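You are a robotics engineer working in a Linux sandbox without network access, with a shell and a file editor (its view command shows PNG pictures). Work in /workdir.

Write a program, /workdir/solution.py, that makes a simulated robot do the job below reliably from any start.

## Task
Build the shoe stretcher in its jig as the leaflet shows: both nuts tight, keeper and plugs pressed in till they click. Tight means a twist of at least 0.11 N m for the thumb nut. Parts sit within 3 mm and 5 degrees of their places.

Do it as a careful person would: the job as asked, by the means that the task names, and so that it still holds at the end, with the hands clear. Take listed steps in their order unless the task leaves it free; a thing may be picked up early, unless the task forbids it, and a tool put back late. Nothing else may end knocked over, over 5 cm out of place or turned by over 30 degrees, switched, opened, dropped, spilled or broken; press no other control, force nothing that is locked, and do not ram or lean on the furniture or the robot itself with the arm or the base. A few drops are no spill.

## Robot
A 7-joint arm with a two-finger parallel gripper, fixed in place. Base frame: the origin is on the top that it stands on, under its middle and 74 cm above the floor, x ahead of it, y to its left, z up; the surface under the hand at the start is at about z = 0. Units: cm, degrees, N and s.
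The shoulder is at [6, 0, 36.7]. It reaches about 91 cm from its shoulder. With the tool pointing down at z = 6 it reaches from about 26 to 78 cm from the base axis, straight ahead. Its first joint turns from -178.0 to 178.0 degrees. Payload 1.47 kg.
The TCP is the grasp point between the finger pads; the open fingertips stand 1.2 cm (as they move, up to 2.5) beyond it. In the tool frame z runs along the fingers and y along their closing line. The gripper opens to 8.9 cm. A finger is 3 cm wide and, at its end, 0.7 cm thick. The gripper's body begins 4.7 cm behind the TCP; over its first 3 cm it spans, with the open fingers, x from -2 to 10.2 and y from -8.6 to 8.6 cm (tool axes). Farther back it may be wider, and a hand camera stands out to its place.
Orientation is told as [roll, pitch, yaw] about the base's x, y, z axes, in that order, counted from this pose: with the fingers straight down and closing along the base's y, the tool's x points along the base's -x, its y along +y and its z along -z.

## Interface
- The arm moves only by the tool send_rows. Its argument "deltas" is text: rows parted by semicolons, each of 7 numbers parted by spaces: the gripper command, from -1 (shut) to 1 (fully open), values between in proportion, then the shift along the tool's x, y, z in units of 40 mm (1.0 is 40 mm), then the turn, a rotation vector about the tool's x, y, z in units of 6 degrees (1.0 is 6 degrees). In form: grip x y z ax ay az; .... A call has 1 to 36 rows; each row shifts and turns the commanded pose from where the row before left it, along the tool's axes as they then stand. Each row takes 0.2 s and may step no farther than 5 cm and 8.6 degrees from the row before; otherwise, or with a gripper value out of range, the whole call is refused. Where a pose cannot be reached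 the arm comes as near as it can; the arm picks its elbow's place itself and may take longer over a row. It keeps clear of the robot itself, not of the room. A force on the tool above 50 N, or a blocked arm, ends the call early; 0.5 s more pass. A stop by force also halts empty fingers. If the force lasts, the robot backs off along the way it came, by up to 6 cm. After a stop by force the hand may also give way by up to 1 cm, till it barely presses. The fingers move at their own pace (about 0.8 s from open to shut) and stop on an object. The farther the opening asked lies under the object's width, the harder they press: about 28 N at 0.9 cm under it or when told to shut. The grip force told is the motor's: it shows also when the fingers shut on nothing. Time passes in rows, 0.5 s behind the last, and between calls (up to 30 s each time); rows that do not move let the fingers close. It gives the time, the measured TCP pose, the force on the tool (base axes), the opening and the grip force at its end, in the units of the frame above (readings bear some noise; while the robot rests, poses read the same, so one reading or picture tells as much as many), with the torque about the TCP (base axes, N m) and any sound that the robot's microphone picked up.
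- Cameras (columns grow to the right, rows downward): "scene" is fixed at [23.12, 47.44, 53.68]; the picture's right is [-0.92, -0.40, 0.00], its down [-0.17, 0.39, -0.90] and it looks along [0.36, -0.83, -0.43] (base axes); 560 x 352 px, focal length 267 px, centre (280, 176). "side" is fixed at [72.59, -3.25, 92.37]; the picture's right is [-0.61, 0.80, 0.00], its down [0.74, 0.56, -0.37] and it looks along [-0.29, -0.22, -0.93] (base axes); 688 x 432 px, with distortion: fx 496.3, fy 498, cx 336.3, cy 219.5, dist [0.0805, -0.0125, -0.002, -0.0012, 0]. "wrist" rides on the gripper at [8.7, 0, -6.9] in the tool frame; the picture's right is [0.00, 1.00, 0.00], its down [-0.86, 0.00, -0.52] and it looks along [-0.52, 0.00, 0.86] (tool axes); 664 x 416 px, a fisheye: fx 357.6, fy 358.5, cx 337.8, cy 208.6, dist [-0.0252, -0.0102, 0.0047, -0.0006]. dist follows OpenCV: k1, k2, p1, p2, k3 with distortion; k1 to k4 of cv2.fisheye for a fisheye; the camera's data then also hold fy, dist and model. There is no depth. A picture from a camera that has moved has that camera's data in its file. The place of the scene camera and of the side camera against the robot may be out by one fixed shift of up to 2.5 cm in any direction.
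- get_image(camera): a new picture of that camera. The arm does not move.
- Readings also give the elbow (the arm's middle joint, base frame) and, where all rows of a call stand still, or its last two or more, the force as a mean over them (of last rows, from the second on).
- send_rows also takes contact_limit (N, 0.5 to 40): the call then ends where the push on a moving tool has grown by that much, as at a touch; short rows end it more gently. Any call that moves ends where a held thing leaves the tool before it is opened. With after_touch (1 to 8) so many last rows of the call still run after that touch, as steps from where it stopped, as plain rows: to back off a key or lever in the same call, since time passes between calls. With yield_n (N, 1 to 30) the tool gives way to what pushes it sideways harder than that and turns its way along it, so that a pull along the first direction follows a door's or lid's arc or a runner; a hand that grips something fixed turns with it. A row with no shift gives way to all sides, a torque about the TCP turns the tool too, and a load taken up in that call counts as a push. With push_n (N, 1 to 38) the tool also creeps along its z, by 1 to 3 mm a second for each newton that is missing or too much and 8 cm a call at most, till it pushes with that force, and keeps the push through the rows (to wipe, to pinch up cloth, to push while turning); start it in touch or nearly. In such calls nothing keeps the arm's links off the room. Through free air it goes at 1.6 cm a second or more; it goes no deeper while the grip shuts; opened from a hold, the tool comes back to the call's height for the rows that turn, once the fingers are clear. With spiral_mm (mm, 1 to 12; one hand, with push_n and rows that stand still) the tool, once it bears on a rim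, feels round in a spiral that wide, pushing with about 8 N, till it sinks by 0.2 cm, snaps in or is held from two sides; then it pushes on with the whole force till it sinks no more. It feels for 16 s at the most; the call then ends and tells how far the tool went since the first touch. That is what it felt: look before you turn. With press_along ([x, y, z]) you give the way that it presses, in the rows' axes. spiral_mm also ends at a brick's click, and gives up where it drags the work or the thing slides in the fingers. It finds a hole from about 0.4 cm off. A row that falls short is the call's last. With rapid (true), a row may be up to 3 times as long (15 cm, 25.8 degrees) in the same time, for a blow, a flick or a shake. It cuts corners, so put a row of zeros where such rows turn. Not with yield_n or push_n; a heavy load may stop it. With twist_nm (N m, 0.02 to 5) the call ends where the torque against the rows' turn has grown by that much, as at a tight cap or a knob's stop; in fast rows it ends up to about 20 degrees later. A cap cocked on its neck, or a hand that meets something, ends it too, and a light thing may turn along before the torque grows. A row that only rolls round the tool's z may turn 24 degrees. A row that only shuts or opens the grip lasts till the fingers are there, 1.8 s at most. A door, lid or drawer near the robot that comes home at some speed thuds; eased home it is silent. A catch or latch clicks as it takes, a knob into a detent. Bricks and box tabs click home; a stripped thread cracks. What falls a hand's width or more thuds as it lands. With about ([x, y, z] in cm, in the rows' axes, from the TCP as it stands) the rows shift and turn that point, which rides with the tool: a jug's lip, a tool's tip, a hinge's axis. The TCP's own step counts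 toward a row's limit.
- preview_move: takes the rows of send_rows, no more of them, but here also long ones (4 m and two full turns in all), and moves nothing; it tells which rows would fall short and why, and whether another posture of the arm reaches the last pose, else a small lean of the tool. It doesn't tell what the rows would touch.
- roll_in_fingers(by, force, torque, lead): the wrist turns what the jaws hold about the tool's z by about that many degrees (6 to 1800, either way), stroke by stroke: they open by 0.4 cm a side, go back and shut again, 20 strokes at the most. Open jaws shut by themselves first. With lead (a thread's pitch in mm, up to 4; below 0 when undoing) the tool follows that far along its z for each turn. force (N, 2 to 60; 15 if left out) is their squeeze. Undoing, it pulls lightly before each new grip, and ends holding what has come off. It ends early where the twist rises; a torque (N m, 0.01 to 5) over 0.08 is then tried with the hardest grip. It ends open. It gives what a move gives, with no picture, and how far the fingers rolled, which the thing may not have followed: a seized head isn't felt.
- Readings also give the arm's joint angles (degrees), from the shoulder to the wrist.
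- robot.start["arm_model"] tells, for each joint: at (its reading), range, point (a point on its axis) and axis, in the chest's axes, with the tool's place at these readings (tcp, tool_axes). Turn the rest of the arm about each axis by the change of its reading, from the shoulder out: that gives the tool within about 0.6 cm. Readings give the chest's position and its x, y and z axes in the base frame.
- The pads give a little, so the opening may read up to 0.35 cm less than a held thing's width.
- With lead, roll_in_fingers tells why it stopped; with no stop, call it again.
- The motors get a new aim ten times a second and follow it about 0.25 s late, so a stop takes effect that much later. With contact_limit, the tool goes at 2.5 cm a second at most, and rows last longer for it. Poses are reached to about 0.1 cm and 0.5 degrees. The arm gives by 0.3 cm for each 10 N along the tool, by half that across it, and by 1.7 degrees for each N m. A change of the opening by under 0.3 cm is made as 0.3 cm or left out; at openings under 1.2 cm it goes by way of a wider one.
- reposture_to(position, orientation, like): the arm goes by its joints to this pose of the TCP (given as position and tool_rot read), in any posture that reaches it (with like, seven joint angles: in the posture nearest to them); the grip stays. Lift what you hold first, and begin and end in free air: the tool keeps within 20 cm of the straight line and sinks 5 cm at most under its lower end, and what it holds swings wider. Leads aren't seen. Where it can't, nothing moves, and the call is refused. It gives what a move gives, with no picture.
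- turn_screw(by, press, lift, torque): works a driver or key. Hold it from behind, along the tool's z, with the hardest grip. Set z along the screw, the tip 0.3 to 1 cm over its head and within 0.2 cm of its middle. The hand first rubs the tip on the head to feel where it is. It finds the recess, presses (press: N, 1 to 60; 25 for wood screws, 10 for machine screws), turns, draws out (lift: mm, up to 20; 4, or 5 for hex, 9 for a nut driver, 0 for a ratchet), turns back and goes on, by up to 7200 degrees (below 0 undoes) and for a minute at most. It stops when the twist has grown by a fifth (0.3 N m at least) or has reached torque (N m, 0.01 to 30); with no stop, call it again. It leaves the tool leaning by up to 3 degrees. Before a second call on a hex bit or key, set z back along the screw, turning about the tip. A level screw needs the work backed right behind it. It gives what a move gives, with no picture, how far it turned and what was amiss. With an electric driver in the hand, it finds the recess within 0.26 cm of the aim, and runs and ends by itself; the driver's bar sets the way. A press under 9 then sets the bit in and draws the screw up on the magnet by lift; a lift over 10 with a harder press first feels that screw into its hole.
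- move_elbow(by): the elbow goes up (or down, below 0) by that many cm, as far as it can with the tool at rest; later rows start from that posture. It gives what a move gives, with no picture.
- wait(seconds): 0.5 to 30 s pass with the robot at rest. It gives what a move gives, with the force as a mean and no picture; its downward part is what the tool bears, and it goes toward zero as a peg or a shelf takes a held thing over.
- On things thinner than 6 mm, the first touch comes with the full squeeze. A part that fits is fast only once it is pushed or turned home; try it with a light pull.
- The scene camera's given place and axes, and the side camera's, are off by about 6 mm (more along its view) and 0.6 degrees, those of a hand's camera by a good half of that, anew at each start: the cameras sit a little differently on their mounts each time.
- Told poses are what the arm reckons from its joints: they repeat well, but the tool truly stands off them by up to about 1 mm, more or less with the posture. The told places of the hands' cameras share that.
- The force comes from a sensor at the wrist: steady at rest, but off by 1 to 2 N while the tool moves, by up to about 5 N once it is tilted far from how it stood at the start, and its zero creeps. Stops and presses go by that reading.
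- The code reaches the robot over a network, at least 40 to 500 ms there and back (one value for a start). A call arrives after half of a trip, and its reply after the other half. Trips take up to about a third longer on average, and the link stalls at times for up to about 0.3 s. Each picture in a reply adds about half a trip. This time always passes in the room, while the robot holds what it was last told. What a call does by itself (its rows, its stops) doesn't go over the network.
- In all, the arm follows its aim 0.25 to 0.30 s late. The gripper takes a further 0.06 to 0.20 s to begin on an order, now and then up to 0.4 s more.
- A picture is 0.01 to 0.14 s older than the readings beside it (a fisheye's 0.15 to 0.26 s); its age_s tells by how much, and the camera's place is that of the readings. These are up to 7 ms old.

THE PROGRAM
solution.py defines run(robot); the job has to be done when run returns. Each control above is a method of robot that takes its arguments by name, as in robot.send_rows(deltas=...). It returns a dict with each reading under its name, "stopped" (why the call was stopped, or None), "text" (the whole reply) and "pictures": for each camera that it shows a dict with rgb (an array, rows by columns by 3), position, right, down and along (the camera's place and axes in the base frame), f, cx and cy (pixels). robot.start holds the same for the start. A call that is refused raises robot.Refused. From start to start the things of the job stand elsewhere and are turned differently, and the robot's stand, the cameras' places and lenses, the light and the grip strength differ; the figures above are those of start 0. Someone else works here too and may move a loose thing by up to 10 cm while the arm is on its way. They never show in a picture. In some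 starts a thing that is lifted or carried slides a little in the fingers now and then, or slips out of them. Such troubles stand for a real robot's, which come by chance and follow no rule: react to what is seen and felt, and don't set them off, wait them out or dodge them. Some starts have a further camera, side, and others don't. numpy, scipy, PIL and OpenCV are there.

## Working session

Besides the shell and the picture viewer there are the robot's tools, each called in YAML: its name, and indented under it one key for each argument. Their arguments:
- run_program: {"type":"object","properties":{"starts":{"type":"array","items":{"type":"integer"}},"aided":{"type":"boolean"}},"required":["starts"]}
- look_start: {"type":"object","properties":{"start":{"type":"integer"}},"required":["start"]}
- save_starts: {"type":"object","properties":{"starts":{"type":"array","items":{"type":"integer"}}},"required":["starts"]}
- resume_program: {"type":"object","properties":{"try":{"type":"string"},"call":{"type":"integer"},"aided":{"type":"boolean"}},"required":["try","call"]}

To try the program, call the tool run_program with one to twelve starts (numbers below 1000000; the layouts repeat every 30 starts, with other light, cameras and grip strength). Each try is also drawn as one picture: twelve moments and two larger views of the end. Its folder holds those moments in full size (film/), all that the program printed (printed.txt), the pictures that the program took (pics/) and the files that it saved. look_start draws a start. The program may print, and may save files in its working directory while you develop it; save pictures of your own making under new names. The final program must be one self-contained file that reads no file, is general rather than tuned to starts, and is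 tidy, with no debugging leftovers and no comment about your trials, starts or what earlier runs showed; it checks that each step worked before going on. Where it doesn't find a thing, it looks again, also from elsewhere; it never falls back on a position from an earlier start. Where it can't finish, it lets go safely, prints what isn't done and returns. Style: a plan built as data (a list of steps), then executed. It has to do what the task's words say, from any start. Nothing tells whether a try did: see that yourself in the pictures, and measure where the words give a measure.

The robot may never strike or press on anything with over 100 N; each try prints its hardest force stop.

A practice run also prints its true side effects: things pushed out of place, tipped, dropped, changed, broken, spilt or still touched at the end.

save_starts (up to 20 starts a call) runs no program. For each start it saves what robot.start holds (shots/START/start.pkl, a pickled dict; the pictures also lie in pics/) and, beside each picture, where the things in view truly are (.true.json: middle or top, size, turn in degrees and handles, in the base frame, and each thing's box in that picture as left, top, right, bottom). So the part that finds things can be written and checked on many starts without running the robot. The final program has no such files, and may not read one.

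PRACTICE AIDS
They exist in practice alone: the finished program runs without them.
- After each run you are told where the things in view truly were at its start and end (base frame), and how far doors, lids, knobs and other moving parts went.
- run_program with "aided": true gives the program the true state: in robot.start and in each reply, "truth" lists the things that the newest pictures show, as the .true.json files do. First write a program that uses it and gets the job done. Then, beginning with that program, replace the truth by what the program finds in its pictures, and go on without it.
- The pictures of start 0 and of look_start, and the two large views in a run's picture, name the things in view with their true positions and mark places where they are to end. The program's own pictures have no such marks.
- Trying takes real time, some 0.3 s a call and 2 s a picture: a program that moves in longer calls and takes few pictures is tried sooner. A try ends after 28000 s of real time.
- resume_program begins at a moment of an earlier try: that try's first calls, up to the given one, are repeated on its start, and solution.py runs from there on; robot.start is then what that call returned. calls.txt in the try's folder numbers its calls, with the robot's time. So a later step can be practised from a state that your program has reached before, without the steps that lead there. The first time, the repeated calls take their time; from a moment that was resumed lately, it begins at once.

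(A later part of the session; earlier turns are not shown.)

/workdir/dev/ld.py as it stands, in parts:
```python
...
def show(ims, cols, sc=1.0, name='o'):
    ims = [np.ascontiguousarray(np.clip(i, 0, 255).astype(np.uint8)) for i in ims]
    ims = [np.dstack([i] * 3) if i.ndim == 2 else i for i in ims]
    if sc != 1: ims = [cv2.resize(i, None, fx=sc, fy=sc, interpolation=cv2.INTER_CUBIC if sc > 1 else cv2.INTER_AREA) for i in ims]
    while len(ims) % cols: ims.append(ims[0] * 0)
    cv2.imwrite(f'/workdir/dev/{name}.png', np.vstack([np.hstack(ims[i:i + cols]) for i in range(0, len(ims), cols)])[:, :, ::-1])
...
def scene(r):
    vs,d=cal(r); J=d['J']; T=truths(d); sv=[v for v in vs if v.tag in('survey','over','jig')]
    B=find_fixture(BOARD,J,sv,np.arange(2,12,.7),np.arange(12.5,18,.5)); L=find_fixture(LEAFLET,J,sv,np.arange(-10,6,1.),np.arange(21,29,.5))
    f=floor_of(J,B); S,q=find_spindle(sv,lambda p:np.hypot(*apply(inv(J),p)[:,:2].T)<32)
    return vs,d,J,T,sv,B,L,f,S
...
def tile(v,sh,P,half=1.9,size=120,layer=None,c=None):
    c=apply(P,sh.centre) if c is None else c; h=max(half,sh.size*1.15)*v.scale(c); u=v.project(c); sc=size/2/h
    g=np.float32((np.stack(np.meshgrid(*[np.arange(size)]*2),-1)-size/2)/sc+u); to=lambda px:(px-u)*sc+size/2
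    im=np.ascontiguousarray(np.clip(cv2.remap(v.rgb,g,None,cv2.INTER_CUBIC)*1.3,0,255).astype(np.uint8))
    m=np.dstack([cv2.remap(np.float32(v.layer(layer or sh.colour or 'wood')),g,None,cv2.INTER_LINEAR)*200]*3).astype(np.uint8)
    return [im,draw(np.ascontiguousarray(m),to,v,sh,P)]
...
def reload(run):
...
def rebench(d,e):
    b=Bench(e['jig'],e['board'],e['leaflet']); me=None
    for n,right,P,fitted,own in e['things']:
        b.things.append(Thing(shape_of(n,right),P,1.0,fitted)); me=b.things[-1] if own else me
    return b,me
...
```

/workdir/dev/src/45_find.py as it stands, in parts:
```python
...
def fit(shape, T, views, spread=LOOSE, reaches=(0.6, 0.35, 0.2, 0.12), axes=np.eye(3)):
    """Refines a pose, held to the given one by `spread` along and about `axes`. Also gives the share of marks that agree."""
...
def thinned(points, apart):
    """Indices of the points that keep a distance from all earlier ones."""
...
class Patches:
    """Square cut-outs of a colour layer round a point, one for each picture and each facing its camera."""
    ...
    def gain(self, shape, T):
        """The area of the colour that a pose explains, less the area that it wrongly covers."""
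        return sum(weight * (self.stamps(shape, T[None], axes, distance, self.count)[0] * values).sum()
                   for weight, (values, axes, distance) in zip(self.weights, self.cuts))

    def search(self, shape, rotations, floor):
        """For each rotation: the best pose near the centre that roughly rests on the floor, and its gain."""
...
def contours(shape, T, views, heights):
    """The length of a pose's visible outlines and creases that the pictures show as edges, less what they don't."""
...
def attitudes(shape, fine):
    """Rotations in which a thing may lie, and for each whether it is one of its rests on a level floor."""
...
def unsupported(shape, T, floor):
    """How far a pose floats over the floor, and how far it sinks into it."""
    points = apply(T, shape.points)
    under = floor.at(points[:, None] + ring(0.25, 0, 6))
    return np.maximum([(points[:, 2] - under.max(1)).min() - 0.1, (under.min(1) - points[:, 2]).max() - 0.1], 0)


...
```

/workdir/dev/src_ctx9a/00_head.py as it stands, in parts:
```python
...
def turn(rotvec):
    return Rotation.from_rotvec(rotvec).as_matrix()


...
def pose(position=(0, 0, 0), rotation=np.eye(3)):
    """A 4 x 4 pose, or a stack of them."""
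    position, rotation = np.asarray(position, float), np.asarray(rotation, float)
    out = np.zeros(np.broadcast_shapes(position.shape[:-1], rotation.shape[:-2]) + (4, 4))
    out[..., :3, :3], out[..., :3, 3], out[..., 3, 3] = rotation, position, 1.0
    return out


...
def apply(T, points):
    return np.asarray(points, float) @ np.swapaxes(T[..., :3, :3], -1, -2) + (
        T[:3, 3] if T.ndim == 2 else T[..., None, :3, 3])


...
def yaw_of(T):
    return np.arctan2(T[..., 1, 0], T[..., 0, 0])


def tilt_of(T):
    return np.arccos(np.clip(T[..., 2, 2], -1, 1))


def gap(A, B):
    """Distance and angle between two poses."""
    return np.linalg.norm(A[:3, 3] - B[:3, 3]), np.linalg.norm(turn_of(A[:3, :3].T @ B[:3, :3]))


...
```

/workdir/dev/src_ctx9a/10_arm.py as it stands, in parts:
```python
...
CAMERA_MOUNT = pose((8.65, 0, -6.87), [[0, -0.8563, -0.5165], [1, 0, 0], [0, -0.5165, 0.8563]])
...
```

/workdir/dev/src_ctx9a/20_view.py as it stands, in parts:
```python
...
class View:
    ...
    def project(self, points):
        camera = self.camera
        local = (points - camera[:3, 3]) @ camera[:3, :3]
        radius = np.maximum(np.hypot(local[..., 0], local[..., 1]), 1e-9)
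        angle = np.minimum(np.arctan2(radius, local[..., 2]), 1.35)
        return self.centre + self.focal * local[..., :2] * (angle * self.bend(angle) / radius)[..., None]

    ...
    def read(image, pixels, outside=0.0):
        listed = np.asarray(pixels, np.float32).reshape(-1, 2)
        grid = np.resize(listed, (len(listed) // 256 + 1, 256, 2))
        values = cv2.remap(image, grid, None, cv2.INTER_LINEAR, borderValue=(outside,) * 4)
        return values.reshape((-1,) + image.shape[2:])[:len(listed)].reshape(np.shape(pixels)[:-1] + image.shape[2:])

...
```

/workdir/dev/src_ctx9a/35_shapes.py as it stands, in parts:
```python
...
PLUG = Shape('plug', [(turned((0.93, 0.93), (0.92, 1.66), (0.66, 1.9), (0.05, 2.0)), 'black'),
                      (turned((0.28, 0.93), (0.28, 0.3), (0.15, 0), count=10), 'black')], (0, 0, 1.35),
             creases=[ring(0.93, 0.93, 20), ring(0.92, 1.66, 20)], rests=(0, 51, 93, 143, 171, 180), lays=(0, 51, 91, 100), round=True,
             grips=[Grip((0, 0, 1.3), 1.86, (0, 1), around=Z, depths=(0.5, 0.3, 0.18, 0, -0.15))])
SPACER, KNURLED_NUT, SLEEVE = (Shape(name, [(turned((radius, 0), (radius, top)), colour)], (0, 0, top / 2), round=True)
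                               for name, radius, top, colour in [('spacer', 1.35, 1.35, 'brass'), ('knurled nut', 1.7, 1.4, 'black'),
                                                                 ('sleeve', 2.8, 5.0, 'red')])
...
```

```bash
cd /workdir/dev; export OMP_NUM_THREADS=1; cat > t_x.py <<'E'
exec(open('/workdir/dev/ld.py').read())
vs,d=reload('030_start56'); ims=[]
for k in (103,104,141,142,146,147,106,149):
    v=vs[k]; t=min((t for t in v.raw['truth'] if 'plug' in t['name']),key=lambda t:np.linalg.norm(v.project(np.array(t['centre']))-v.centre))
    c=np.array(t['centre']); ims+=tile(v,PLUG,pose(c+Z*50),half=3,size=240,c=c)
show(ims,4)
E
python t_x.py; cat src/45_find.py
```

```text
# ---------------------------------------------------------------- fitting a shape to pictures

LOOSE = np.array([2.0, 2.0, 2.0, 0.5, 0.5, 0.5])


def spaced(corners, pixels, step, most=200):
    """Evenly spaced points on a convex outline, about `step` pixels apart, and its normals there in the picture."""
    sides = np.roll(pixels, -1, 0) - pixels
    lengths = np.linalg.norm(sides, axis=1)
    ends = np.cumsum(lengths)
    count = int(np.clip(ends[-1] / step, 10, most))
    at = (np.arange(count) + 0.5) * ends[-1] / count
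    side = np.searchsorted(ends, at)
    share = (1 - (ends[side] - at) / lengths[side])[:, None]
    return corners[side] + share * (np.roll(corners, -1, 0)[side] - corners[side]), unit(sides[side, ::-1] * (1, -1))


def outline(shape, T, view):
    """For each coloured piece: its colour, points of its outline that no other piece covers, and their normals."""
    hulls = []
    for piece, colour in shape.pieces:
        if colour:
            pixels = np.float32(view.project(apply(T, piece)))
            order = cv2.convexHull(pixels, returnPoints=False)[:, 0]
            hulls.append((piece[order], pixels[order], colour))
    for corners, own, colour in hulls:
        points, normals = spaced(corners, own, 2.5, 60)
        beyond = view.project(apply(T, points)) + 1.5 * normals
        free = view.sees(apply(T, points))
        for _, pixels, _ in hulls:
            outward = unit((np.roll(pixels, -1, 0) - pixels)[:, ::-1] * (1, -1))
            free &= ((beyond[:, None] - pixels) * outward).sum(2).max(1) > 0.5
        if free.any():
            yield colour, points[free], normals[free]


def edge_marks(shape, T, view, reach):
    """Outline points with the pixels where their edges are found, the normals there, and how clear each edge is."""
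    span = max(2.0, round(reach * view.scale(apply(T, shape.centre))))
    steps = np.arange(-span - 2, span + 2.1, 0.5)
    for colour, points, normals in outline(shape, T, view):
        pixels = view.project(apply(T, points))
        line = pixels[:, None] + steps[:, None] * normals[:, None]
        match, clear = view.read(view.layer(colour), line), view.read(view.clear, line)
        change = np.linalg.norm(ndimage.gaussian_filter1d(view.read(view.rgb, line), 1.4, axis=1, order=1, mode='nearest'), axis=2)
        border = np.maximum(match[:, :-8], match[:, 1:-7]) * (1 - 0.85 * match[:, 8:]) * clear[:, :-8] * clear[:, 8:]
        best = (np.sqrt(change[:, 4:-4]) * border * (1 - 0.3 * (steps[4:-4] / span) ** 2)).argmax(1)
        rows = np.arange(len(best))
        before, peak, after = (change[rows, best + 4 + k] for k in (-1, 0, 1))
        offset = steps[best + 4] + np.clip(0.25 * (before - after) / np.minimum(before - 2 * peak + after, -1e-3), -0.5, 0.5)
        yield points, pixels + offset[:, None] * normals, normals, border[rows, best] * np.minimum(1, peak / 2.5)


HOLE_CELL = 0.04
HOLE_RADII = np.hypot(*np.meshgrid(*[np.arange(-13, 14) * HOLE_CELL] * 2))
HOLE_DISC, HOLE_RIM = soft((0.29 - HOLE_RADII) / 0.015), soft((0.09 - abs(HOLE_RADII - 0.44)) / 0.015)
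HOLE_FILTER = np.float32(HOLE_RIM / HOLE_RIM.sum() - HOLE_DISC / HOLE_DISC.sum())


def hole_marks(holes, T, view, reach):
    """The same for holes: two marks for each, one across and one down the picture."""
    count = int(max(reach, 0.2) / HOLE_CELL)
    steps = np.arange(-count - 13, count + 14) * HOLE_CELL
    grid = np.stack(np.meshgrid(steps, steps, [0.0]), -1)[:, :, 0]
    for hole in holes:
        if unit(view.eye - apply(T, hole)) @ T[:3, 2] < 0.3 or not view.sees(apply(T, hole + ring(0.45, 0, 4))).all():
            continue
        patch = view.read(view.layer('bright'), view.project(apply(T, hole + grid)))
        depth = cv2.matchTemplate(patch - patch.mean(), HOLE_FILTER, cv2.TM_CCORR)
        likeness = cv2.matchTemplate(patch, HOLE_FILTER, cv2.TM_CCOEFF_NORMED)
        row, col = np.unravel_index((np.minimum(depth, 0.6) * np.maximum(likeness, 0))[1:-1, 1:-1].argmax(), (2 * count - 1,) * 2)
        near = likeness[row:row + 3, col:col + 3]
        fine = [np.clip(0.5 * (a - c) / min(a - 2 * b + c, -1e-6), -1, 1) for a, b, c in (near[1], near[:, 1])]
        found = view.project(apply(T, hole + np.r_[(np.array([col, row]) + fine + 1 - count) * HOLE_CELL, 0]))
        clarity = soft((depth[row + 1, col + 1] - 0.1) / 0.02) * soft((near[1, 1] - 0.62) / 0.04)
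        yield np.array([hole, hole]), np.array([found, found]), np.eye(2), np.full(2, clarity)


def fit(shape, T, views, spread=LOOSE, reaches=(0.6, 0.35, 0.2, 0.12), axes=np.eye(3)):
    """Refines a pose, held to the given one by `spread` along and about `axes`. Also gives the share of marks that agree."""
    start = T
    prior = np.kron(np.eye(2), axes.T) / np.asarray(spread)[:, None]
    agreed = 0.0
    for reach in reaches:
        centre, rows = apply(T, shape.centre), []
        for view in views:
            for marks, worth in ((list(edge_marks(shape, T, view, reach)), 16.0), (list(hole_marks(shape.holes, T, view, reach)), None)):
                if marks:
                    points, found, normals, clarity = (np.concatenate(part) for part in zip(*marks))
                    points = apply(T, points)
                    pixels = view.project(points)
                    slope = np.stack([((view.project(points + 0.01 * e) - pixels) * normals).sum(1) / 0.01 for e in np.eye(3)], 1)
                    weight = np.full(len(points), min(1.0, worth / len(points)) if worth else 2.0)
                    rows.append((np.c_[slope, np.cross(points - centre, slope)], ((found - pixels) * normals).sum(1), clarity,
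                                 weight, np.full(len(points), view.scale(centre))))
        if not rows:
            return T, 0.0
        J, miss, clarity, weight, scale = (np.concatenate(part) for part in zip(*rows))
        gone = np.r_[centre - apply(start, shape.centre), turn_of(T[:3, :3] @ start[:3, :3].T)]
        noise, step = np.hypot(0.35, 0.025 * scale), np.zeros(6)
        for tolerance in np.maximum(np.array([1.0, 0.6, 0.35, 0.25])[:, None] * reach * scale, 1.5 * noise):
            w = weight * clarity / noise ** 2 / (1 + ((miss - J @ step) / tolerance) ** 2) ** 1.5
            step = np.linalg.solve(J.T @ (J * w[:, None]) + prior.T @ prior, J.T @ (w * miss) - prior.T @ prior @ gone)
        T = pose(centre + step[:3], turn(step[3:])) @ shifted(T, -centre)
        agreed = np.average(np.minimum(1, 1.6 * clarity) * soft(6 - 2 * abs(miss - J @ step) / noise), weights=weight)
    return T, agreed


def likeness(shape, poses, views):
    """How well the pictures show a shape's sample colours and holes, for each pose."""
    score = 0.0
    for points, layer, weight in shape.samples + [(hole[None], 'spot', 2.0 / len(shape.holes)) for hole in shape.holes]:
        world = apply(poses, points)
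        values = np.array([view.value(layer, world, np.nan) for view in views])
        count = np.isfinite(values).sum(0)
        score = score + weight * ((np.nansum(values, 0) + 0.1) / (count + 0.3)).mean(-1)
    return score


def peaks(image, least, apart):
    """Pixels of the local maxima of an image, highest first."""
    rows, cols = np.nonzero((image >= cv2.dilate(image, np.ones((apart, apart), np.uint8))) & (image > least))
    return np.c_[cols, rows][np.argsort(-image[rows, cols])].astype(float)


def blobs(view, colour, hidden=()):
    """Pixels in the middle of patches of a colour that are at least the size of a nut."""
    scale = view.focal[0] / (1.15 * view.eye[2])
    shown = view.layer(colour) * view.clear * (1 - view.mask(hidden, 2))
    inside = cv2.distanceTransform(np.uint8(cv2.GaussianBlur(shown, (0, 0), 0.22 * scale) > 0.42), cv2.DIST_L2, 3)
    near = cv2.dilate(inside, np.ones((int(1.5 * scale),) * 2, np.uint8)) < 3.2 * scale
    return peaks(cv2.GaussianBlur(inside, (0, 0), 0.25 * scale) * near, 0.2 * scale, int(1.4 * scale) | 1)


def thinned(points, apart):
    """Indices of the points that keep a distance from all earlier ones."""
    kept = []
    for index, point in enumerate(points):
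        if not kept or np.linalg.norm(points[kept] - point, axis=1).min() > apart:
            kept.append(index)
    return kept


@dataclass
class Scene:
    """What a small thing may rest on, what may stand before it, and pieces that could be taken for it."""
    floor: Heights
    heights: Heights
    hidden: list


PLUS = cv2.getStructuringElement(cv2.MORPH_CROSS, (3, 3))


class Patches:
    """Square cut-outs of a colour layer round a point, one for each picture and each facing its camera."""

    def __init__(self, views, colour, centre, size, cell, scene, reach=1.6):
        self.centre, self.cell, self.reach, self.count = centre, cell, reach, int((size + reach + 1) / cell)
        steps = np.arange(-self.count, self.count + 1) * cell
        self.cuts = []
        for view in views:
            back = unit(view.eye - centre)
            right = unit(np.cross(back, view.camera[:3, 1]))
            axes = np.c_[right, np.cross(back, right), back]
            plane = centre + np.stack(np.meshgrid(steps, steps), -1) @ axes[:, :2].T
            pixels = view.project(plane)
            known = view.sees(plane) * (1 - view.read(np.float32(view.mask(scene.hidden, 1)), pixels))
            sight = in_sight(scene.heights, plane[::3, ::3] + Z * 0.2, view.eye, size + 0.3)
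            known = known * cv2.resize(np.float32(sight), known.shape) ** 2 * 0.9 + 0.1 * known
            if known.mean() > 0.1:
                values = np.float32((2 * view.read(view.layer(colour), pixels) - 1) * known)
                self.cuts.append((values, axes, np.linalg.norm(view.eye - centre)))
        self.weights = unit([1 / distance for _, _, distance in self.cuts]) ** 2 * cell * cell

    def spots(self, points, axes, distance):
        local = (points - self.centre) @ axes
        return local[..., :2] * (distance / (distance - local[..., 2:])) / self.cell

    def stamps(self, shape, poses, axes, distance, count):
        """Silhouettes of the shape; the holes that face the camera are left out."""
        masks = np.zeros((len(poses), 2 * count + 1, 2 * count + 1), np.float32)
        layers = [(piece, 1.0) for piece, colour in shape.pieces if colour] + [(hole + ring(0.25, 0, 8), 0.0) for hole in shape.holes]
        for piece, value in layers:
            corners = np.int32(16 * (self.spots(apply(poses, piece), axes, distance) + count))
            for mask, hull, T in zip(masks, corners, poses):
                if value or T[:3, 2] @ axes[:, 2] > 0.3:
                    cv2.fillConvexPoly(mask, cv2.convexHull(hull), value, shift=4)
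        return [0.5 * (mask + cv2.erode(mask, PLUS)) for mask in masks]

    def gain(self, shape, T):
        """The area of the colour that a pose explains, less the area that it wrongly covers."""
        return sum(weight * (self.stamps(shape, T[None], axes, distance, self.count)[0] * values).sum()
                   for weight, (values, axes, distance) in zip(self.weights, self.cuts))

    def search(self, shape, rotations, floor):
        """For each rotation: the best pose near the centre that roughly rests on the floor, and its gain."""
        poses = pose(self.centre - rotations @ shape.centre, rotations)
        count = int(shape.size / self.cell) + 2
        shifts = box(*[np.linspace(-self.reach, self.reach, 21)] * 2, np.linspace(-1.6, 1.6, 17))
        gains = np.zeros((len(poses), len(shifts)), np.float32)
        for weight, (values, axes, distance) in zip(self.weights, self.cuts):
            at = np.clip(np.rint(self.spots(self.centre + shifts, axes, distance)).astype(int) + self.count - count,
                         0, 2 * (self.count - count))
            for row, mask in zip(gains, self.stamps(shape, poses, axes, distance, count)):
                row += weight * cv2.matchTemplate(values, mask, cv2.TM_CCORR)[at[:, 1], at[:, 0]]
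        points = apply(poses, shape.points)
        feet = points[np.arange(len(poses)), points[..., 2].argmin(1)][:, None] + shifts
        gains -= (self.reach / 1.6) ** 2 * (0.4 * np.maximum(feet[..., 2] - floor.at(self.centre + shifts, True) - 0.2, 0)
                                            + np.clip(floor.at(feet) - feet[..., 2] - 0.2, 0, 0.6))
        best = gains.argmax(1)
        return shifted(poses, shifts[best]), gains[np.arange(len(poses)), best]


def crosses(faces, points, eye):
    """For each point, whether a convex piece with these faces stands between it and the eye."""
    out, slope = points @ faces[:, :3].T + faces[:, 3] + 0.025, unit(eye - points) @ faces[:, :3].T
    meet = -out / np.where(abs(slope) < 1e-6, 1e-6, slope)
    return np.where(slope < 0, meet, 0).max(1).clip(0) < np.where(slope > 0, meet, 99).min(1)


SLACK = box(*[np.linspace(-0.135, 0.135, 7)] * 2, [0])[:, :2]  # by how much, in cm, the pictures may disagree


def contours(shape, T, views, heights):
    """The length of a pose's visible outlines and creases that the pictures show as edges, less what they don't."""
    total = 0.0
    for view in views:
        rims = [piece[cv2.convexHull(np.float32(view.project(apply(T, piece))), returnPoints=False)[:, 0]] for piece, _ in shape.pieces]
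        points, normals = (np.concatenate(part) for part in zip(*(spaced(rim, view.project(apply(T, rim)), 1.0)
                                                                  for rim in rims + shape.creases)))
        world = apply(T, points)
        shown = view.sees(world) & in_sight(heights, world + Z * 0.12, view.eye, 0.15)
        for faces in shape.faces:
            shown &= ~crosses(faces, points, apply(inv(T), view.eye))
        pixels = view.project(world[shown])
        cells = np.unique(np.rint(pixels / 1.5), axis=0, return_inverse=True, return_counts=True)
        scale = view.scale(T[:3, 3])
        lines = pixels[:, None] + np.arange(-3, 4)[:, None] * normals[shown][:, None]
        values = view.read(view.layer('tones'), lines + scale * SLACK[:, None, None])
        change = np.linalg.norm(values[:, :, 2:] - values[:, :, :-2], axis=3)
        ridge = change[:, :, 2] / np.maximum(change.max(2), 0.12)
        lengths = np.clip(2.5 * ridge - 1.5, -1, 1) @ np.minimum(1, 2 / cells[2][cells[1].ravel()]) / scale
        total += (lengths - 50 * (SLACK ** 2).sum(1)).max()
    return total / len(views)


def attitudes(shape, fine):
    """Rotations in which a thing may lie, and for each whether it is one of its rests on a level floor."""
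    tilts = [(tilt, 0) for tilt in shape.rests]
    if fine and shape.round and shape.grips:
        tilts += [(tilt, 1) for tilt in (25, 45, 70, 115, 158) if tilt < max(shape.rests)]
    if fine and shape is KEEPER:
        tilts += [(tilt, lean) for tilt in (0, 25, 53, 90, 135, 180) for lean in (-22, 1, 22)]
    if fine and shape is LINK:
        tilts += [(tilt, lean) for tilt in (0, 25, 50, 75) for lean in (-20, 1, 20)]
    out = []
    for tilt, lean in tilts:
        level = tilt % 180 == 0 and abs(lean) < 2
        yaws = [0] if shape.round and level else np.arange(0, 180 if level else 360, 15 if fine else 24)
        out += [(turn(Z * rad(yaw)) @ turn(X * rad(lean)) @ turn(Y * rad(tilt)), lean == 0) for yaw in yaws]
    return np.array([rotation for rotation, _ in out]), np.array([rest for _, rest in out])


def unsupported(shape, T, floor):
    """How far a pose floats over the floor, and how far it sinks into it."""
    points = apply(T, shape.points)
    under = floor.at(points[:, None] + ring(0.25, 0, 6))
    return np.maximum([(points[:, 2] - under.max(1)).min() - 0.1, (under.min(1) - points[:, 2]).max() - 0.1], 0)


def levelled(shape, T, views, floor):
    """A pose that is all but upright on a level floor, refitted to stand on it; any other pose as it is."""
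    under = floor.at(apply(T, shape.points))
    if tilt_of(T) > rad(3) or np.ptp(under) > 0.05 or abs(T[2, 3] - under[0]) > 0.3:
        return T
    return fit(shape, flat(*T[:2, 3], under[0], yaw_of(T)), views, np.r_[1, 1, 0.01, 1e-3, 1e-3, 0.1], (0.2, 0.12))[0]


def settled(shape, T, floor):
    """A pose lowered or raised onto the floor, where that is level and near; one that is all but upright is made so."""
    if tilt_of(T) < rad(6) and shape.size < 3.5:
        T = flat(*apply(T, shape.centre), yaw_of(T)) @ pose(-shape.centre)
    points = apply(T, shape.points)
    under = floor.at(points[:, None] + ring(0.2, 0, 6))
    low, high = ((points[:, 2] - level).min() for level in (under.max(1), under.min(1)))
    return shifted(T, -Z * low) if high - low < 0.03 and abs(low) < 0.35 else shifted(T, Z * 0.08)


def find_small(shapes, point, views, scene, fine=False):
    """The shape and pose that best explain the patch of colour at a point, with the share of its outline that agrees."""
    found, floor = [], scene.floor
    for colour in {shape.colour for shape in shapes}:
        kin = [shape for shape in shapes if shape.colour == colour]
        size = max(shape.size for shape in kin)
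        coarse, sharp = (Patches(views, colour, point, size, cell, scene) for cell in (0.14, 0.07))
        for shape in kin if coarse.cuts else []:
            rotations, rests = attitudes(shape, fine)
            poses, gains = coarse.search(shape, rotations, floor)
            order = np.argsort(-gains - 0.02 * rests)
            axes = rotations[order][:, :, 2] if shape.round else np.c_[rotations[order][:, :, 2], abs(rotations[order][:, :, 1])]
            tried = [order[k] for k in thinned(axes, 0.5)[:5 if fine else 1]]
            tilts = rotations[order, 2, 2].round(2)
            tried += [order[(tilts == tilt) & rests[order]][0] for tilt in set(tilts[rests[order]]) if fine]
            for k in (k for k in set(tried) if gains[k] > max(0.4, 0.5 * gains.max())):
                axes = turn(Z * yaw_of(pose(rotation=rotations[k] @ turn(Z * np.pi / 2))))
                spread = np.r_[1, 1, 1 if fine else 0.2, [0.01 if rests[k] else 0.25] * 2, 0.3]
                T, agreed = fit(shape, poses[k], views, spread, (0.35, 0.2, 0.12) if fine else (0.3, 0.2), axes)
                floats, sinks = unsupported(shape, T, floor)
                gain = (sharp.gain(shape, T) + 0.3 * contours(shape, T, views, scene.heights) + 0.3 * agreed
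                        - min(floats + sinks, 0.6) + 0.1 * rests[k] + 0.1 * (tilt_of(T) < 0.1))
                found += [(gain, shape, T, agreed)] if sinks < 0.6 and (shape.grips or agreed > 0.45) else []
    return max(found, key=lambda entry: entry[0])[1:] if found else (None, None, 0.0)


def silhouette(shape, T, views):
    """How well a wooden thing's silhouette is filled with wood and bounded by edges, from 0 to 1."""
    inside, rim = [[0.0]], [[0.0]]
    for view in views:
        mask = view.mask([apply(T, piece) for piece, _ in shape.pieces])
        inside.append(view.layer('wood')[mask * view.clear > 0])
        rim.append(view.layer('edge')[(mask - cv2.erode(mask, None)) * view.clear > 0])
    return 0.5 * (np.concatenate(inside).mean() + np.concatenate(rim).mean())


def find_by_holes(shapes, views, floor, wanted):
    """Upright poses of wooden things, as (score, shape, pose), found from the dark spots that may be their first hole."""
    anchors = []
    for view in views:
        woody = cv2.blur(view.layer('wood'), (int(1.2 * view.focal[0] / view.eye[2]),) * 2) > 0.35
        spots = peaks(cv2.GaussianBlur(view.layer('spot'), (0, 0), 1.0) * view.clear * woody, 0.3, 5)[:150]
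        for base in (0.0, 0.8, POCKET_FLOOR, JIG_TOP):
            points = view.at_height(spots, base + shapes[0].holes[0, 2])
            levels = floor.at(points[:, None] + np.r_[ring(1.5, 0, 6), ring(0, 0, 1)])
            anchors.append(points[wanted(points) & (abs(levels - base).min(1) < 0.05)])
    anchors = np.concatenate(anchors)
    anchors = anchors[thinned(anchors, 0.12)]
    found = []
    for shape in shapes if len(anchors) else []:
        rotations = turn(rad(np.arange(0, 360, 2 if shape.size > 5 else 4))[:, None] * Z)
        poses = pose(anchors[:, None] - rotations @ shape.holes[0], rotations)
        hint = sum(view.value('spot', apply(poses, shape.holes[1:]), 0.2).sum(-1) for view in views)
        poses = poses[np.arange(len(poses))[:, None], np.argsort(-hint, axis=1)[:, :10]].reshape(-1, 4, 4)
        scores = likeness(shape, poses, views)
        order = np.argsort(-scores)[:60]
        for k in order[thinned(apply(poses[order], box((-2, 2), [0], [0])).reshape(-1, 6), 1.0)[:4]]:
            T, agreed = fit(shape, poses[k], views, np.r_[1, 1, 0.5, 0.02, 0.02, 0.2], (0.4, 0.25))
            found.append((likeness(shape, T[None], views)[0] + agreed + 3 * silhouette(shape, T, views)
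                          - unsupported(shape, T, floor).sum(), shape, T))
    return sorted(found, key=lambda entry: -entry[0])


SLOT = np.r_[box((-1.8, -0.9, 0, 0.9, 1.8), [0], [4.55]), box((-2.7, 2.7), [0], (3.2, 3.7, 4.2))]


def slot_shown(T, views):
    """How clearly the pictures show the heel block's holes, and its slot as darker than the cheeks."""
    total = 0.0
    for view in views:
        total += sum(clarity[0] for *_, clarity in hole_marks(HEEL.holes, T, view, 0.3))
        points = SLOT[~crosses(HEEL.faces[0], SLOT, apply(inv(T), view.eye))]
        left, middle, right = view.value('bright', apply(T, points + np.array([-Y, 0 * Y, Y])[:, None]), np.nan)
        total += np.nansum(np.clip(np.minimum(left, right) - middle, 0, 0.5))
    return total


def find_by_outline(shape, point, views, scene):
    """The pose of a wooden thing that lies near a point in any of its rests, and a score of up to about 2."""
    whole = shape.outlined
    coarse, sharp = (Patches(views, 'timber', point, shape.size, cell, scene, 4.0) for cell in (0.3, 0.15))
    yaws, tries, fits = turn(rad(np.arange(0, 360, 6 if shape.size > 5 else 12))[:, None] * Z), [], [(0.0, None)]
    for rest in shape.rests if coarse.cuts else []:
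        poses, gains = coarse.search(whole, yaws @ tipped(rest), scene.floor)
        order = np.argsort(-gains)
        tries += [(gains[k], poses[k]) for k in order[thinned(yaws[order, 0], 0.8)[:4]] if gains[k] > 8]
    for _, T in sorted(tries, key=lambda entry: -entry[0])[:8]:
        T, agreed = fit(whole, T, views, np.r_[1, 1, 0.5, 0.15, 0.15, 0.3], (0.9, 0.6, 0.35, 0.2))
        fits.append((agreed + (sharp.gain(whole, T) + 0.3 * contours(whole, T, views, scene.heights)) / (6.5 * shape.size)
                     - 0.3 * unsupported(shape, T, scene.floor).sum(), T))
    score, T = max(fits, key=lambda entry: entry[0])
    if score and shape is HEEL:
        T = max(T, T @ pose(Z * 4.55, turn(X * np.pi)), key=lambda T: slot_shown(T, views))
    return T, score


def timber_spots(views, hidden):
    """Points in the middle of large patches of light wood."""
    points = []
    for view in views:
        scale = view.focal[0] / (1.15 * view.eye[2])
        shown = cv2.GaussianBlur(view.layer('timber') * view.clear * (1 - view.mask(hidden, 3)), (0, 0), 1.2 * scale)
        points += [point for point in view.at_height(peaks(shown, 0.5, int(5 * scale) | 1), 2.2) if view.sees(point)]
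    points = np.reshape(points, (-1, 3))
    return points[thinned(points, 3.0)]


def find_spindle(views, wanted):
    """The spindle's pose, found from the red patches that may be its knob; and the share of its outline that agrees."""
    knobs = np.concatenate([view.at_height(blobs(view, 'red'), z) for view in views for z in (1.3, 2.2, 3.1, 4.0, 5.0)])
    knobs = knobs[wanted(knobs)]
    if not len(knobs):
        return None, 0.0
    yaw, pitch = (v.ravel()[:, None] for v in np.meshgrid(rad(np.arange(0, 360, 2.5)), rad([-12, -6, 0, 6, 12])))
    rotations = turn(yaw * Z) @ turn(pitch * Y)
    poses = pose(knobs[thinned(knobs, 0.4)][:, None] + 9.4 * rotations[:, :, 0], rotations).reshape(-1, 4, 4)
    hint = sum(view.value('brass', apply(poses, [SPINDLE.centre]), 0.3)[:, 0] for view in views)
    poses = poses[np.argsort(-hint)[:400]]
    T = fit(SPINDLE, poses[likeness(SPINDLE, poses, views).argmax()], views, reaches=(0.8, 0.5))[0]
    return fit_spindle(T, views)


def fit_spindle(T, views, rolls=(0, -25, 25, -50, 50)):
    """Refines the spindle's pose from several rolls about its rod."""
    fits = [fit(SPINDLE, T @ pose(rotation=turn(X * rad(roll))), views, reaches=(0.5, 0.3, 0.2, 0.12)) for roll in rolls]
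    return max(fits, key=lambda entry: entry[1] - 0.03 * tilt_of(entry[0]))


def find_fixture(shape, jig, views, xs, ys):
    """The pose of the board or the leaflet, which stand near a given place beside the jig."""
    x, y, yaw = (v.ravel() for v in np.meshgrid(xs, ys, rad([-4.5, -3, -1.5, 0, 1.5, 3, 4.5])))
    poses = jig @ pose(np.c_[x, y, 0 * x], turn(yaw[:, None] * Z))
    scores = likeness(shape, poses, views)
    if scores.max() < 0.4:
        return None
    return fit(shape, poses[scores.argmax()], views, np.r_[1, 1, 0.01, 1e-4, 1e-4, 0.05], (0.8, 0.5, 0.3))[0]


def spot_small(shapes, views, scene, wanted):
    """All small things of one colour that the pictures show at wanted places, as (shape, pose, agreement)."""
    points = []
    for view in sorted(views, key=lambda view: view.eye[2]):
        rays = view.at_height(blobs(view, shapes[0].colour, scene.hidden)[:, None], np.arange(7.5, 0, -0.15))
        over = rays[..., 2] - scene.floor.at(rays)
        low, open_air = over < 0.75 * shapes[0].centre[2] + 0.1, np.minimum.accumulate(over, 1) > -0.3
        near = rays[:, 1:][low[:, 1:] & ~low[:, :-1] & open_air[:, :-1]]
        points.append(near[wanted(near) & view.sees(near) & (np.linalg.norm(near - view.eye, axis=1) < 62)])
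    points, found = np.concatenate(points), []
    for point in points[thinned(points, 1.2)]:
        if all(np.linalg.norm((apply(T, shape.centre) - point)[:2]) > min(shape.size, 1.5) for shape, T, _ in found):
            near = sorted((view for view in views if view.sees(point)), key=lambda view: -view.scale(point))[:3]
            shape, T, agreed = find_small(shapes, point, near, scene)
            if agreed > 0.4 and all(np.linalg.norm(apply(T, shape.centre) - apply(U, other.centre)) > 1.2 for other, U, _ in found):
                found.append((shape, T, agreed))
    return found
```

View /workdir/dev/o.png

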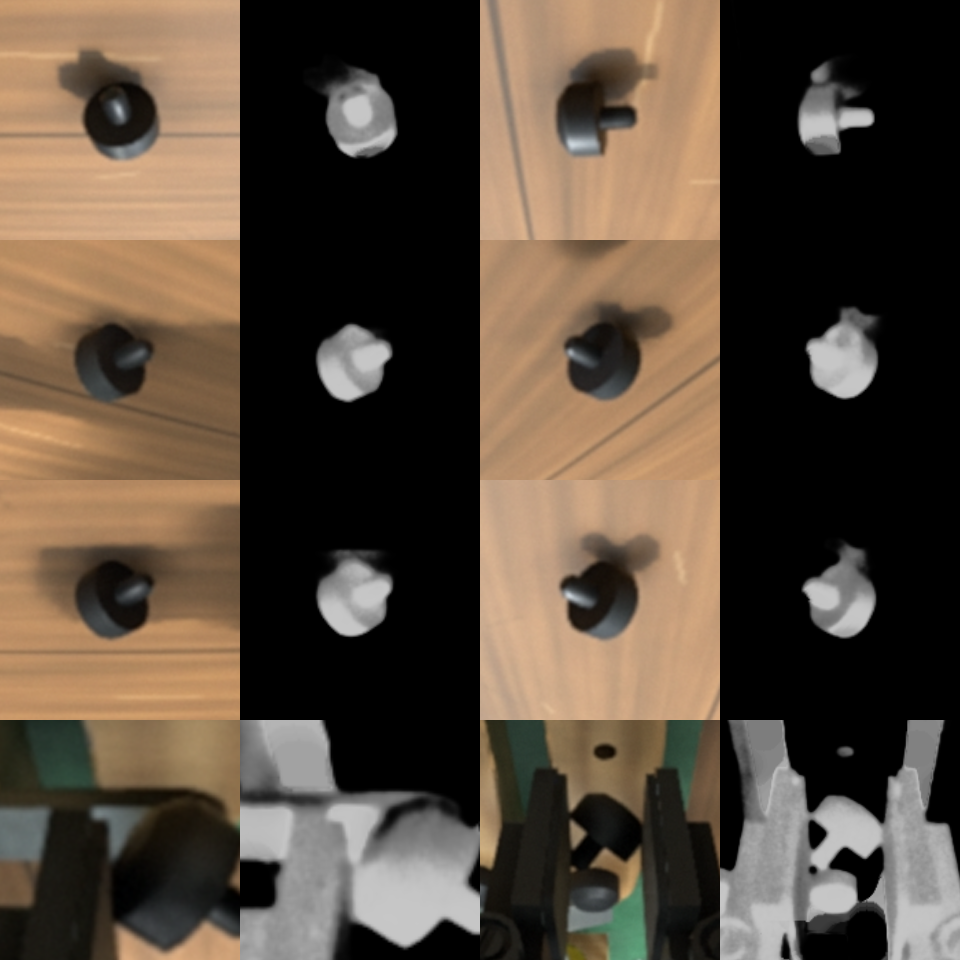

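```bash
cd /workdir/dev; export OMP_NUM_THREADS=1; cat > t_x.py <<'E'
exec(open('/workdir/dev/ld.py').read())
vs,d=reload('030_start56')
for k in (103,104,105,141,142,143,144,145,146,147,148):
    v=vs[k]; t=min((t for t in v.raw['truth'] if 'plug' in t['name']),key=lambda t:np.linalg.norm(v.project(np.array(t['centre']))-v.centre))
    print(k,t['centre'],t['yaw'],t['tilt'])
E
python t_x.py; cat t_insp.py
```

```text
103 [45.2, 33.3, 1.0] 80.0 93
104 [45.2, 33.3, 1.0] 80.0 93
105 [45.2, 33.3, 1.0] 80.0 93
141 [41.2, 38.0, 1.0] -165.0 93
142 [41.2, 38.0, 1.0] -165.0 93
143 [41.2, 38.0, 1.0] -165.0 93
144 [40.3, 38.3, 1.0] 20.0 93
145 [40.3, 38.3, 1.0] 20.0 93
146 [40.3, 38.3, 1.0] 20.0 93
147 [40.3, 38.3, 1.0] 20.0 93
148 [40.3, 38.3, 1.0] 20.0 93
# t_insp.py RUNGLOB... : replays the close looks at small things against the truth
exec(open('/workdir/dev/ld.py').read())
from multiprocessing import Pool
NAMES={'plug':'bunion plug','thumb nut':'thumb nut','keeper':'brass keeper','toe link':'toe link'}
def one(run):
    vs,d=reload(run); out=[]; seen=set()
    for e in d['events']:
        if e['name']!='inspect': continue
        b,me=rebench(d,e); k=e['view']
        if me is None or me.shape.name not in NAMES or k+2>len(vs): continue
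        views=vs[k:k+2]; T=[t for v in views for t in v.raw['truth'] or [] if t['name'] in NAMES.values() and np.linalg.norm((me.middle-t['centre'])[:2])<1.8 and SHAPES[[n for n in NAMES if NAMES[n]==t['name']][0]].colour==me.shape.colour]
        if T and any(x.fitted and np.linalg.norm(x.middle-T[0]['centre'])<.8 for x in b.things): T=[]
        key=(tuple(T[0]['centre']) if T else tuple(me.middle.round(-1)),tuple(views[0].eye.round(-1)))
        if key in seen: continue
        seen.add(key); sh,P,ok=close_look(b,me,views)
        if not T: out.append((run,k,'false' if ok else 'none',0,0,'%s %s'%(sh.name,apply(inv(b.jig)@P,sh.centre).round(1)) if ok else '')); continue
        t=T[0]
        if not ok: out.append((run,k,'missed',0,0,'%s t%d'%(t['name'],t['tilt']))); continue
        c=apply(P,(sh.points.min(0)+sh.points.max(0))/2); tl=np.degrees(tilt_of(P)); dt=abs(tl-t['tilt'])
        if sh is NUT or sh is LINK: dt=min(dt,abs(180-tl-t['tilt']))
        dp=np.linalg.norm(c-t['centre']); bad=NAMES.get(sh.name)!=t['name'] or dt>14 or dp>.35
        out.append((run,k,'bad' if bad else 'ok',dp,dt,'%s t%d true %s t%d d%s'%(sh.name,tl,t['name'],t['tilt'],(c-t['centre']).round(2))))
    return out
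def close_look(b,me,views):
    s=Scout.__new__(Scout); s.bench=b; s.pictures=lambda *a:views; b.notice_small=lambda *a,**k:None; s.dismissed=[]
    ok=s.inspect(me); return me.shape,me.pose,ok
runs=sorted(os.path.basename(os.path.dirname(p)) for g in sys.argv[1:] for p in glob.glob(f'/workdir/runs/{g}*/data.pkl'))
R=[x for o in Pool(2).map(one,runs,1) for x in o]
for r in R:
    if r[2] not in('ok','none'): print(r[0],r[1],r[2],r[5])
from collections import Counter
print(Counter(r[2] for r in R),'mean dp %.3f dt %.1f'%tuple(np.mean([r[3:5] for r in R if r[2]=='ok'],0)))
```

```bash
cd /workdir/dev; export OMP_NUM_THREADS=1; cat > t_x.py <<'E'
exec(open('/workdir/dev/ld.py').read())
vs,d=reload('030_start56'); ims=[]
print(d['mount'][:3,3]-CAMERA_MOUNT[:3,3], np.degrees(gap(d['mount'],CAMERA_MOUNT)[1]))
for k in (103,141,146):
    e=[e for e in d['events'] if e['name']=='inspect' and e['view']==k][0]; b,me=rebench(d,e); views=vs[k:k+2]; scene=b.scene('black'); point=me.middle
    t=min((t for t in views[0].raw['truth'] if 'plug' in t['name']),key=lambda t:np.linalg.norm(point-t['centre'])); print(k,point,t['centre'],t['yaw'])
    shape=PLUG; size=KNURLED_NUT.size; floor=scene.floor; fine=True
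    coarse, sharp = (Patches(views, 'black', point, size, cell, scene) for cell in (0.14, 0.07))
    rotations, rests = attitudes(shape, fine)
    poses, gains = coarse.search(shape, rotations, floor)
    order = np.argsort(-gains - 0.02 * rests)
    axes = rotations[order][:, :, 2]
    tried = [order[k] for k in thinned(axes, 0.5)[:5]]
    tilts = rotations[order, 2, 2].round(2)
    tried += [order[(tilts == tilt) & rests[order]][0] for tilt in set(tilts[rests[order]])]
    R=[]
    for j in set(tried):
        axes = turn(Z * yaw_of(pose(rotation=rotations[j] @ turn(Z * np.pi / 2))))
        T, agreed = fit(shape, poses[j], views, np.r_[1, 1, 1, [0.01 if rests[j] else 0.25] * 2, 0.3], (0.35, 0.2, 0.12), axes)
        f,s=unsupported(shape,T,floor); g=sharp.gain(shape,T); c=contours(shape,T,views,scene.heights)
        R.append((g+.3*c+.3*agreed-min(f+s,.6)+.1*rests[j],T)); print('  t%.0f coarse %.2f at %s -> t%.0f %s agreed %.2f gain %.2f cont %.2f uns %.2f tot %.2f'%(np.degrees(tilt_of(poses[j])),gains[j],apply(poses[j],shape.centre)-point,np.degrees(tilt_of(T)),apply(T,shape.centre).round(2),agreed,g,c,f+s,R[-1][0]))
    T=max(R,key=lambda r:r[0])[1]
    for v in views: ims+=tile(v,PLUG,T,half=3,size=240,c=point)
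show(ims,4)
E
python t_x.py
```

```text
[-0.398  0.046  0.703] 0.2242269879987897
103 [44.675 33.673  0.928] [45.2, 33.3, 1.0] 80.0
  t0 coarse 0.51 at [ 0.32 -0.32  0.2 ] -> t0 [45.08 33.4   1.07] agreed 0.53 gain 0.62 cont 1.58 uns 0.18 tot 1.17
  t93 coarse 0.76 at [ 0.16 -0.16 -0.2 ] -> t93 [44.85 33.58  0.76] agreed 0.74 gain 0.88 cont 2.72 uns 0.08 tot 1.95
  t180 coarse 0.48 at [ 0.32 -0.32 -0.2 ] -> t180 [45.07 33.39  0.81] agreed 0.50 gain 0.58 cont 1.15 uns 0.06 tot 1.10
  t93 coarse 0.65 at [ 0.16 -0.16 -0.2 ] -> t93 [44.85 33.57  0.77] agreed 0.75 gain 0.89 cont 3.17 uns 0.07 tot 2.10
  t45 coarse 0.78 at [ 0.32 -0.32  0.  ] -> t31 [45.04 33.35  0.96] agreed 0.61 gain 0.77 cont 4.71 uns 0.17 tot 2.19
  t45 coarse 0.68 at [ 0.48 -0.32  0.  ] -> t38 [45.08 33.37  0.93] agreed 0.60 gain 0.69 cont 3.78 uns 0.12 tot 1.88
  t51 coarse 0.73 at [ 0.32 -0.32  0.  ] -> t51 [45.06 33.32  0.97] agreed 0.58 gain 0.72 cont 2.57 uns 0.00 tot 1.76
  t171 coarse 0.59 at [ 0.32 -0.32 -0.2 ] -> t171 [45.04 33.38  0.8 ] agreed 0.57 gain 0.61 cont 1.72 uns 0.05 tot 1.34
  t143 coarse 0.65 at [ 0.32 -0.32 -0.2 ] -> t143 [45.11 33.45  0.79] agreed 0.53 gain 0.67 cont 2.04 uns 0.00 tot 1.54
141 [41.242 37.886  0.569] [41.2, 38.0, 1.0] -165.0
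  t0 coarse 1.30 at [ 0.   -0.16  0.6 ] -> t0 [41.25 37.8   1.08] agreed 0.71 gain 1.45 cont 2.43 uns 0.17 tot 2.32
  t180 coarse 1.27 at [ 0.16 -0.16  0.2 ] -> t180 [41.24 37.79  0.91] agreed 0.60 gain 1.40 cont 0.77 uns 0.16 tot 1.75
  t45 coarse 1.42 at [ 0.   -0.16  0.4 ] -> t48 [41.17 37.81  1.  ] agreed 0.72 gain 1.44 cont 2.77 uns 0.00 tot 2.49
  t143 coarse 1.36 at [ 0.   -0.16  0.4 ] -> t143 [41.28 37.77  0.9 ] agreed 0.76 gain 1.43 cont 2.54 uns 0.00 tot 2.52
  t93 coarse 1.41 at [ 0.   -0.16  0.4 ] -> t93 [41.15 37.77  0.96] agreed 0.72 gain 1.46 cont 2.54 uns 0.00 tot 2.54
  t51 coarse 1.42 at [ 0.   -0.16  0.4 ] -> t51 [41.18 37.7   1.07] agreed 0.71 gain 1.46 cont 3.26 uns 0.00 tot 2.75
  t70 coarse 1.43 at [0.16 0.   0.4 ] -> t54 [41.33 37.83  0.99] agreed 0.63 gain 1.46 cont 4.18 uns 0.00 tot 2.90
  t93 coarse 1.43 at [0.16 0.   0.4 ] -> t93 [41.32 37.85  0.94] agreed 0.72 gain 1.49 cont 2.06 uns 0.00 tot 2.42
  t171 coarse 1.32 at [ 0.16 -0.16  0.2 ] -> t171 [41.25 37.79  0.89] agreed 0.62 gain 1.37 cont 1.73 uns 0.14 tot 2.04
146 [40.226 37.978  0.857] [40.3, 38.3, 1.0] 20.0
  t0 coarse 1.05 at [0.   0.16 0.2 ] -> t0 [40.19 38.16  1.04] agreed 0.72 gain 1.26 cont 2.30 uns 0.21 tot 2.06
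  t180 coarse 1.02 at [-0.16  0.32  0.  ] -> t180 [40.19 38.17  0.88] agreed 0.62 gain 1.18 cont 1.14 uns 0.13 tot 1.68
  t93 coarse 1.19 at [-0.16  0.32  0.  ] -> t93 [40.13 38.16  0.92] agreed 0.75 gain 1.27 cont 3.25 uns 0.00 tot 2.57
  t143 coarse 1.14 at [0.   0.16 0.  ] -> t143 [40.22 38.12  0.87] agreed 0.75 gain 1.21 cont 2.90 uns 0.00 tot 2.41
  t45 coarse 1.24 at [-0.16  0.16  0.2 ] -> t54 [40.07 38.15  1.03] agreed 0.73 gain 1.29 cont 3.85 uns 0.00 tot 2.66
  t171 coarse 1.09 at [-0.16  0.32  0.  ] -> t171 [40.19 38.18  0.88] agreed 0.63 gain 1.19 cont 0.94 uns 0.13 tot 1.63
  t51 coarse 1.19 at [-0.16  0.32  0.  ] -> t51 [40.15 38.19  0.97] agreed 0.72 gain 1.29 cont 4.28 uns 0.00 tot 2.89
  t51 coarse 1.20 at [-0.16  0.16  0.2 ] -> t51 [40.08 38.15  1.04] agreed 0.71 gain 1.29 cont 3.84 uns 0.00 tot 2.76
  t93 coarse 1.19 at [0.   0.16 0.  ] -> t93 [40.29 38.14  0.9 ] agreed 0.75 gain 1.29 cont 3.27 uns 0.00 tot 2.60
  t45 coarse 1.21 at [0.   0.16 0.  ] -> t42 [40.25 38.2   0.96] agreed 0.77 gain 1.21 cont 2.94 uns 0.04 tot 2.29
```

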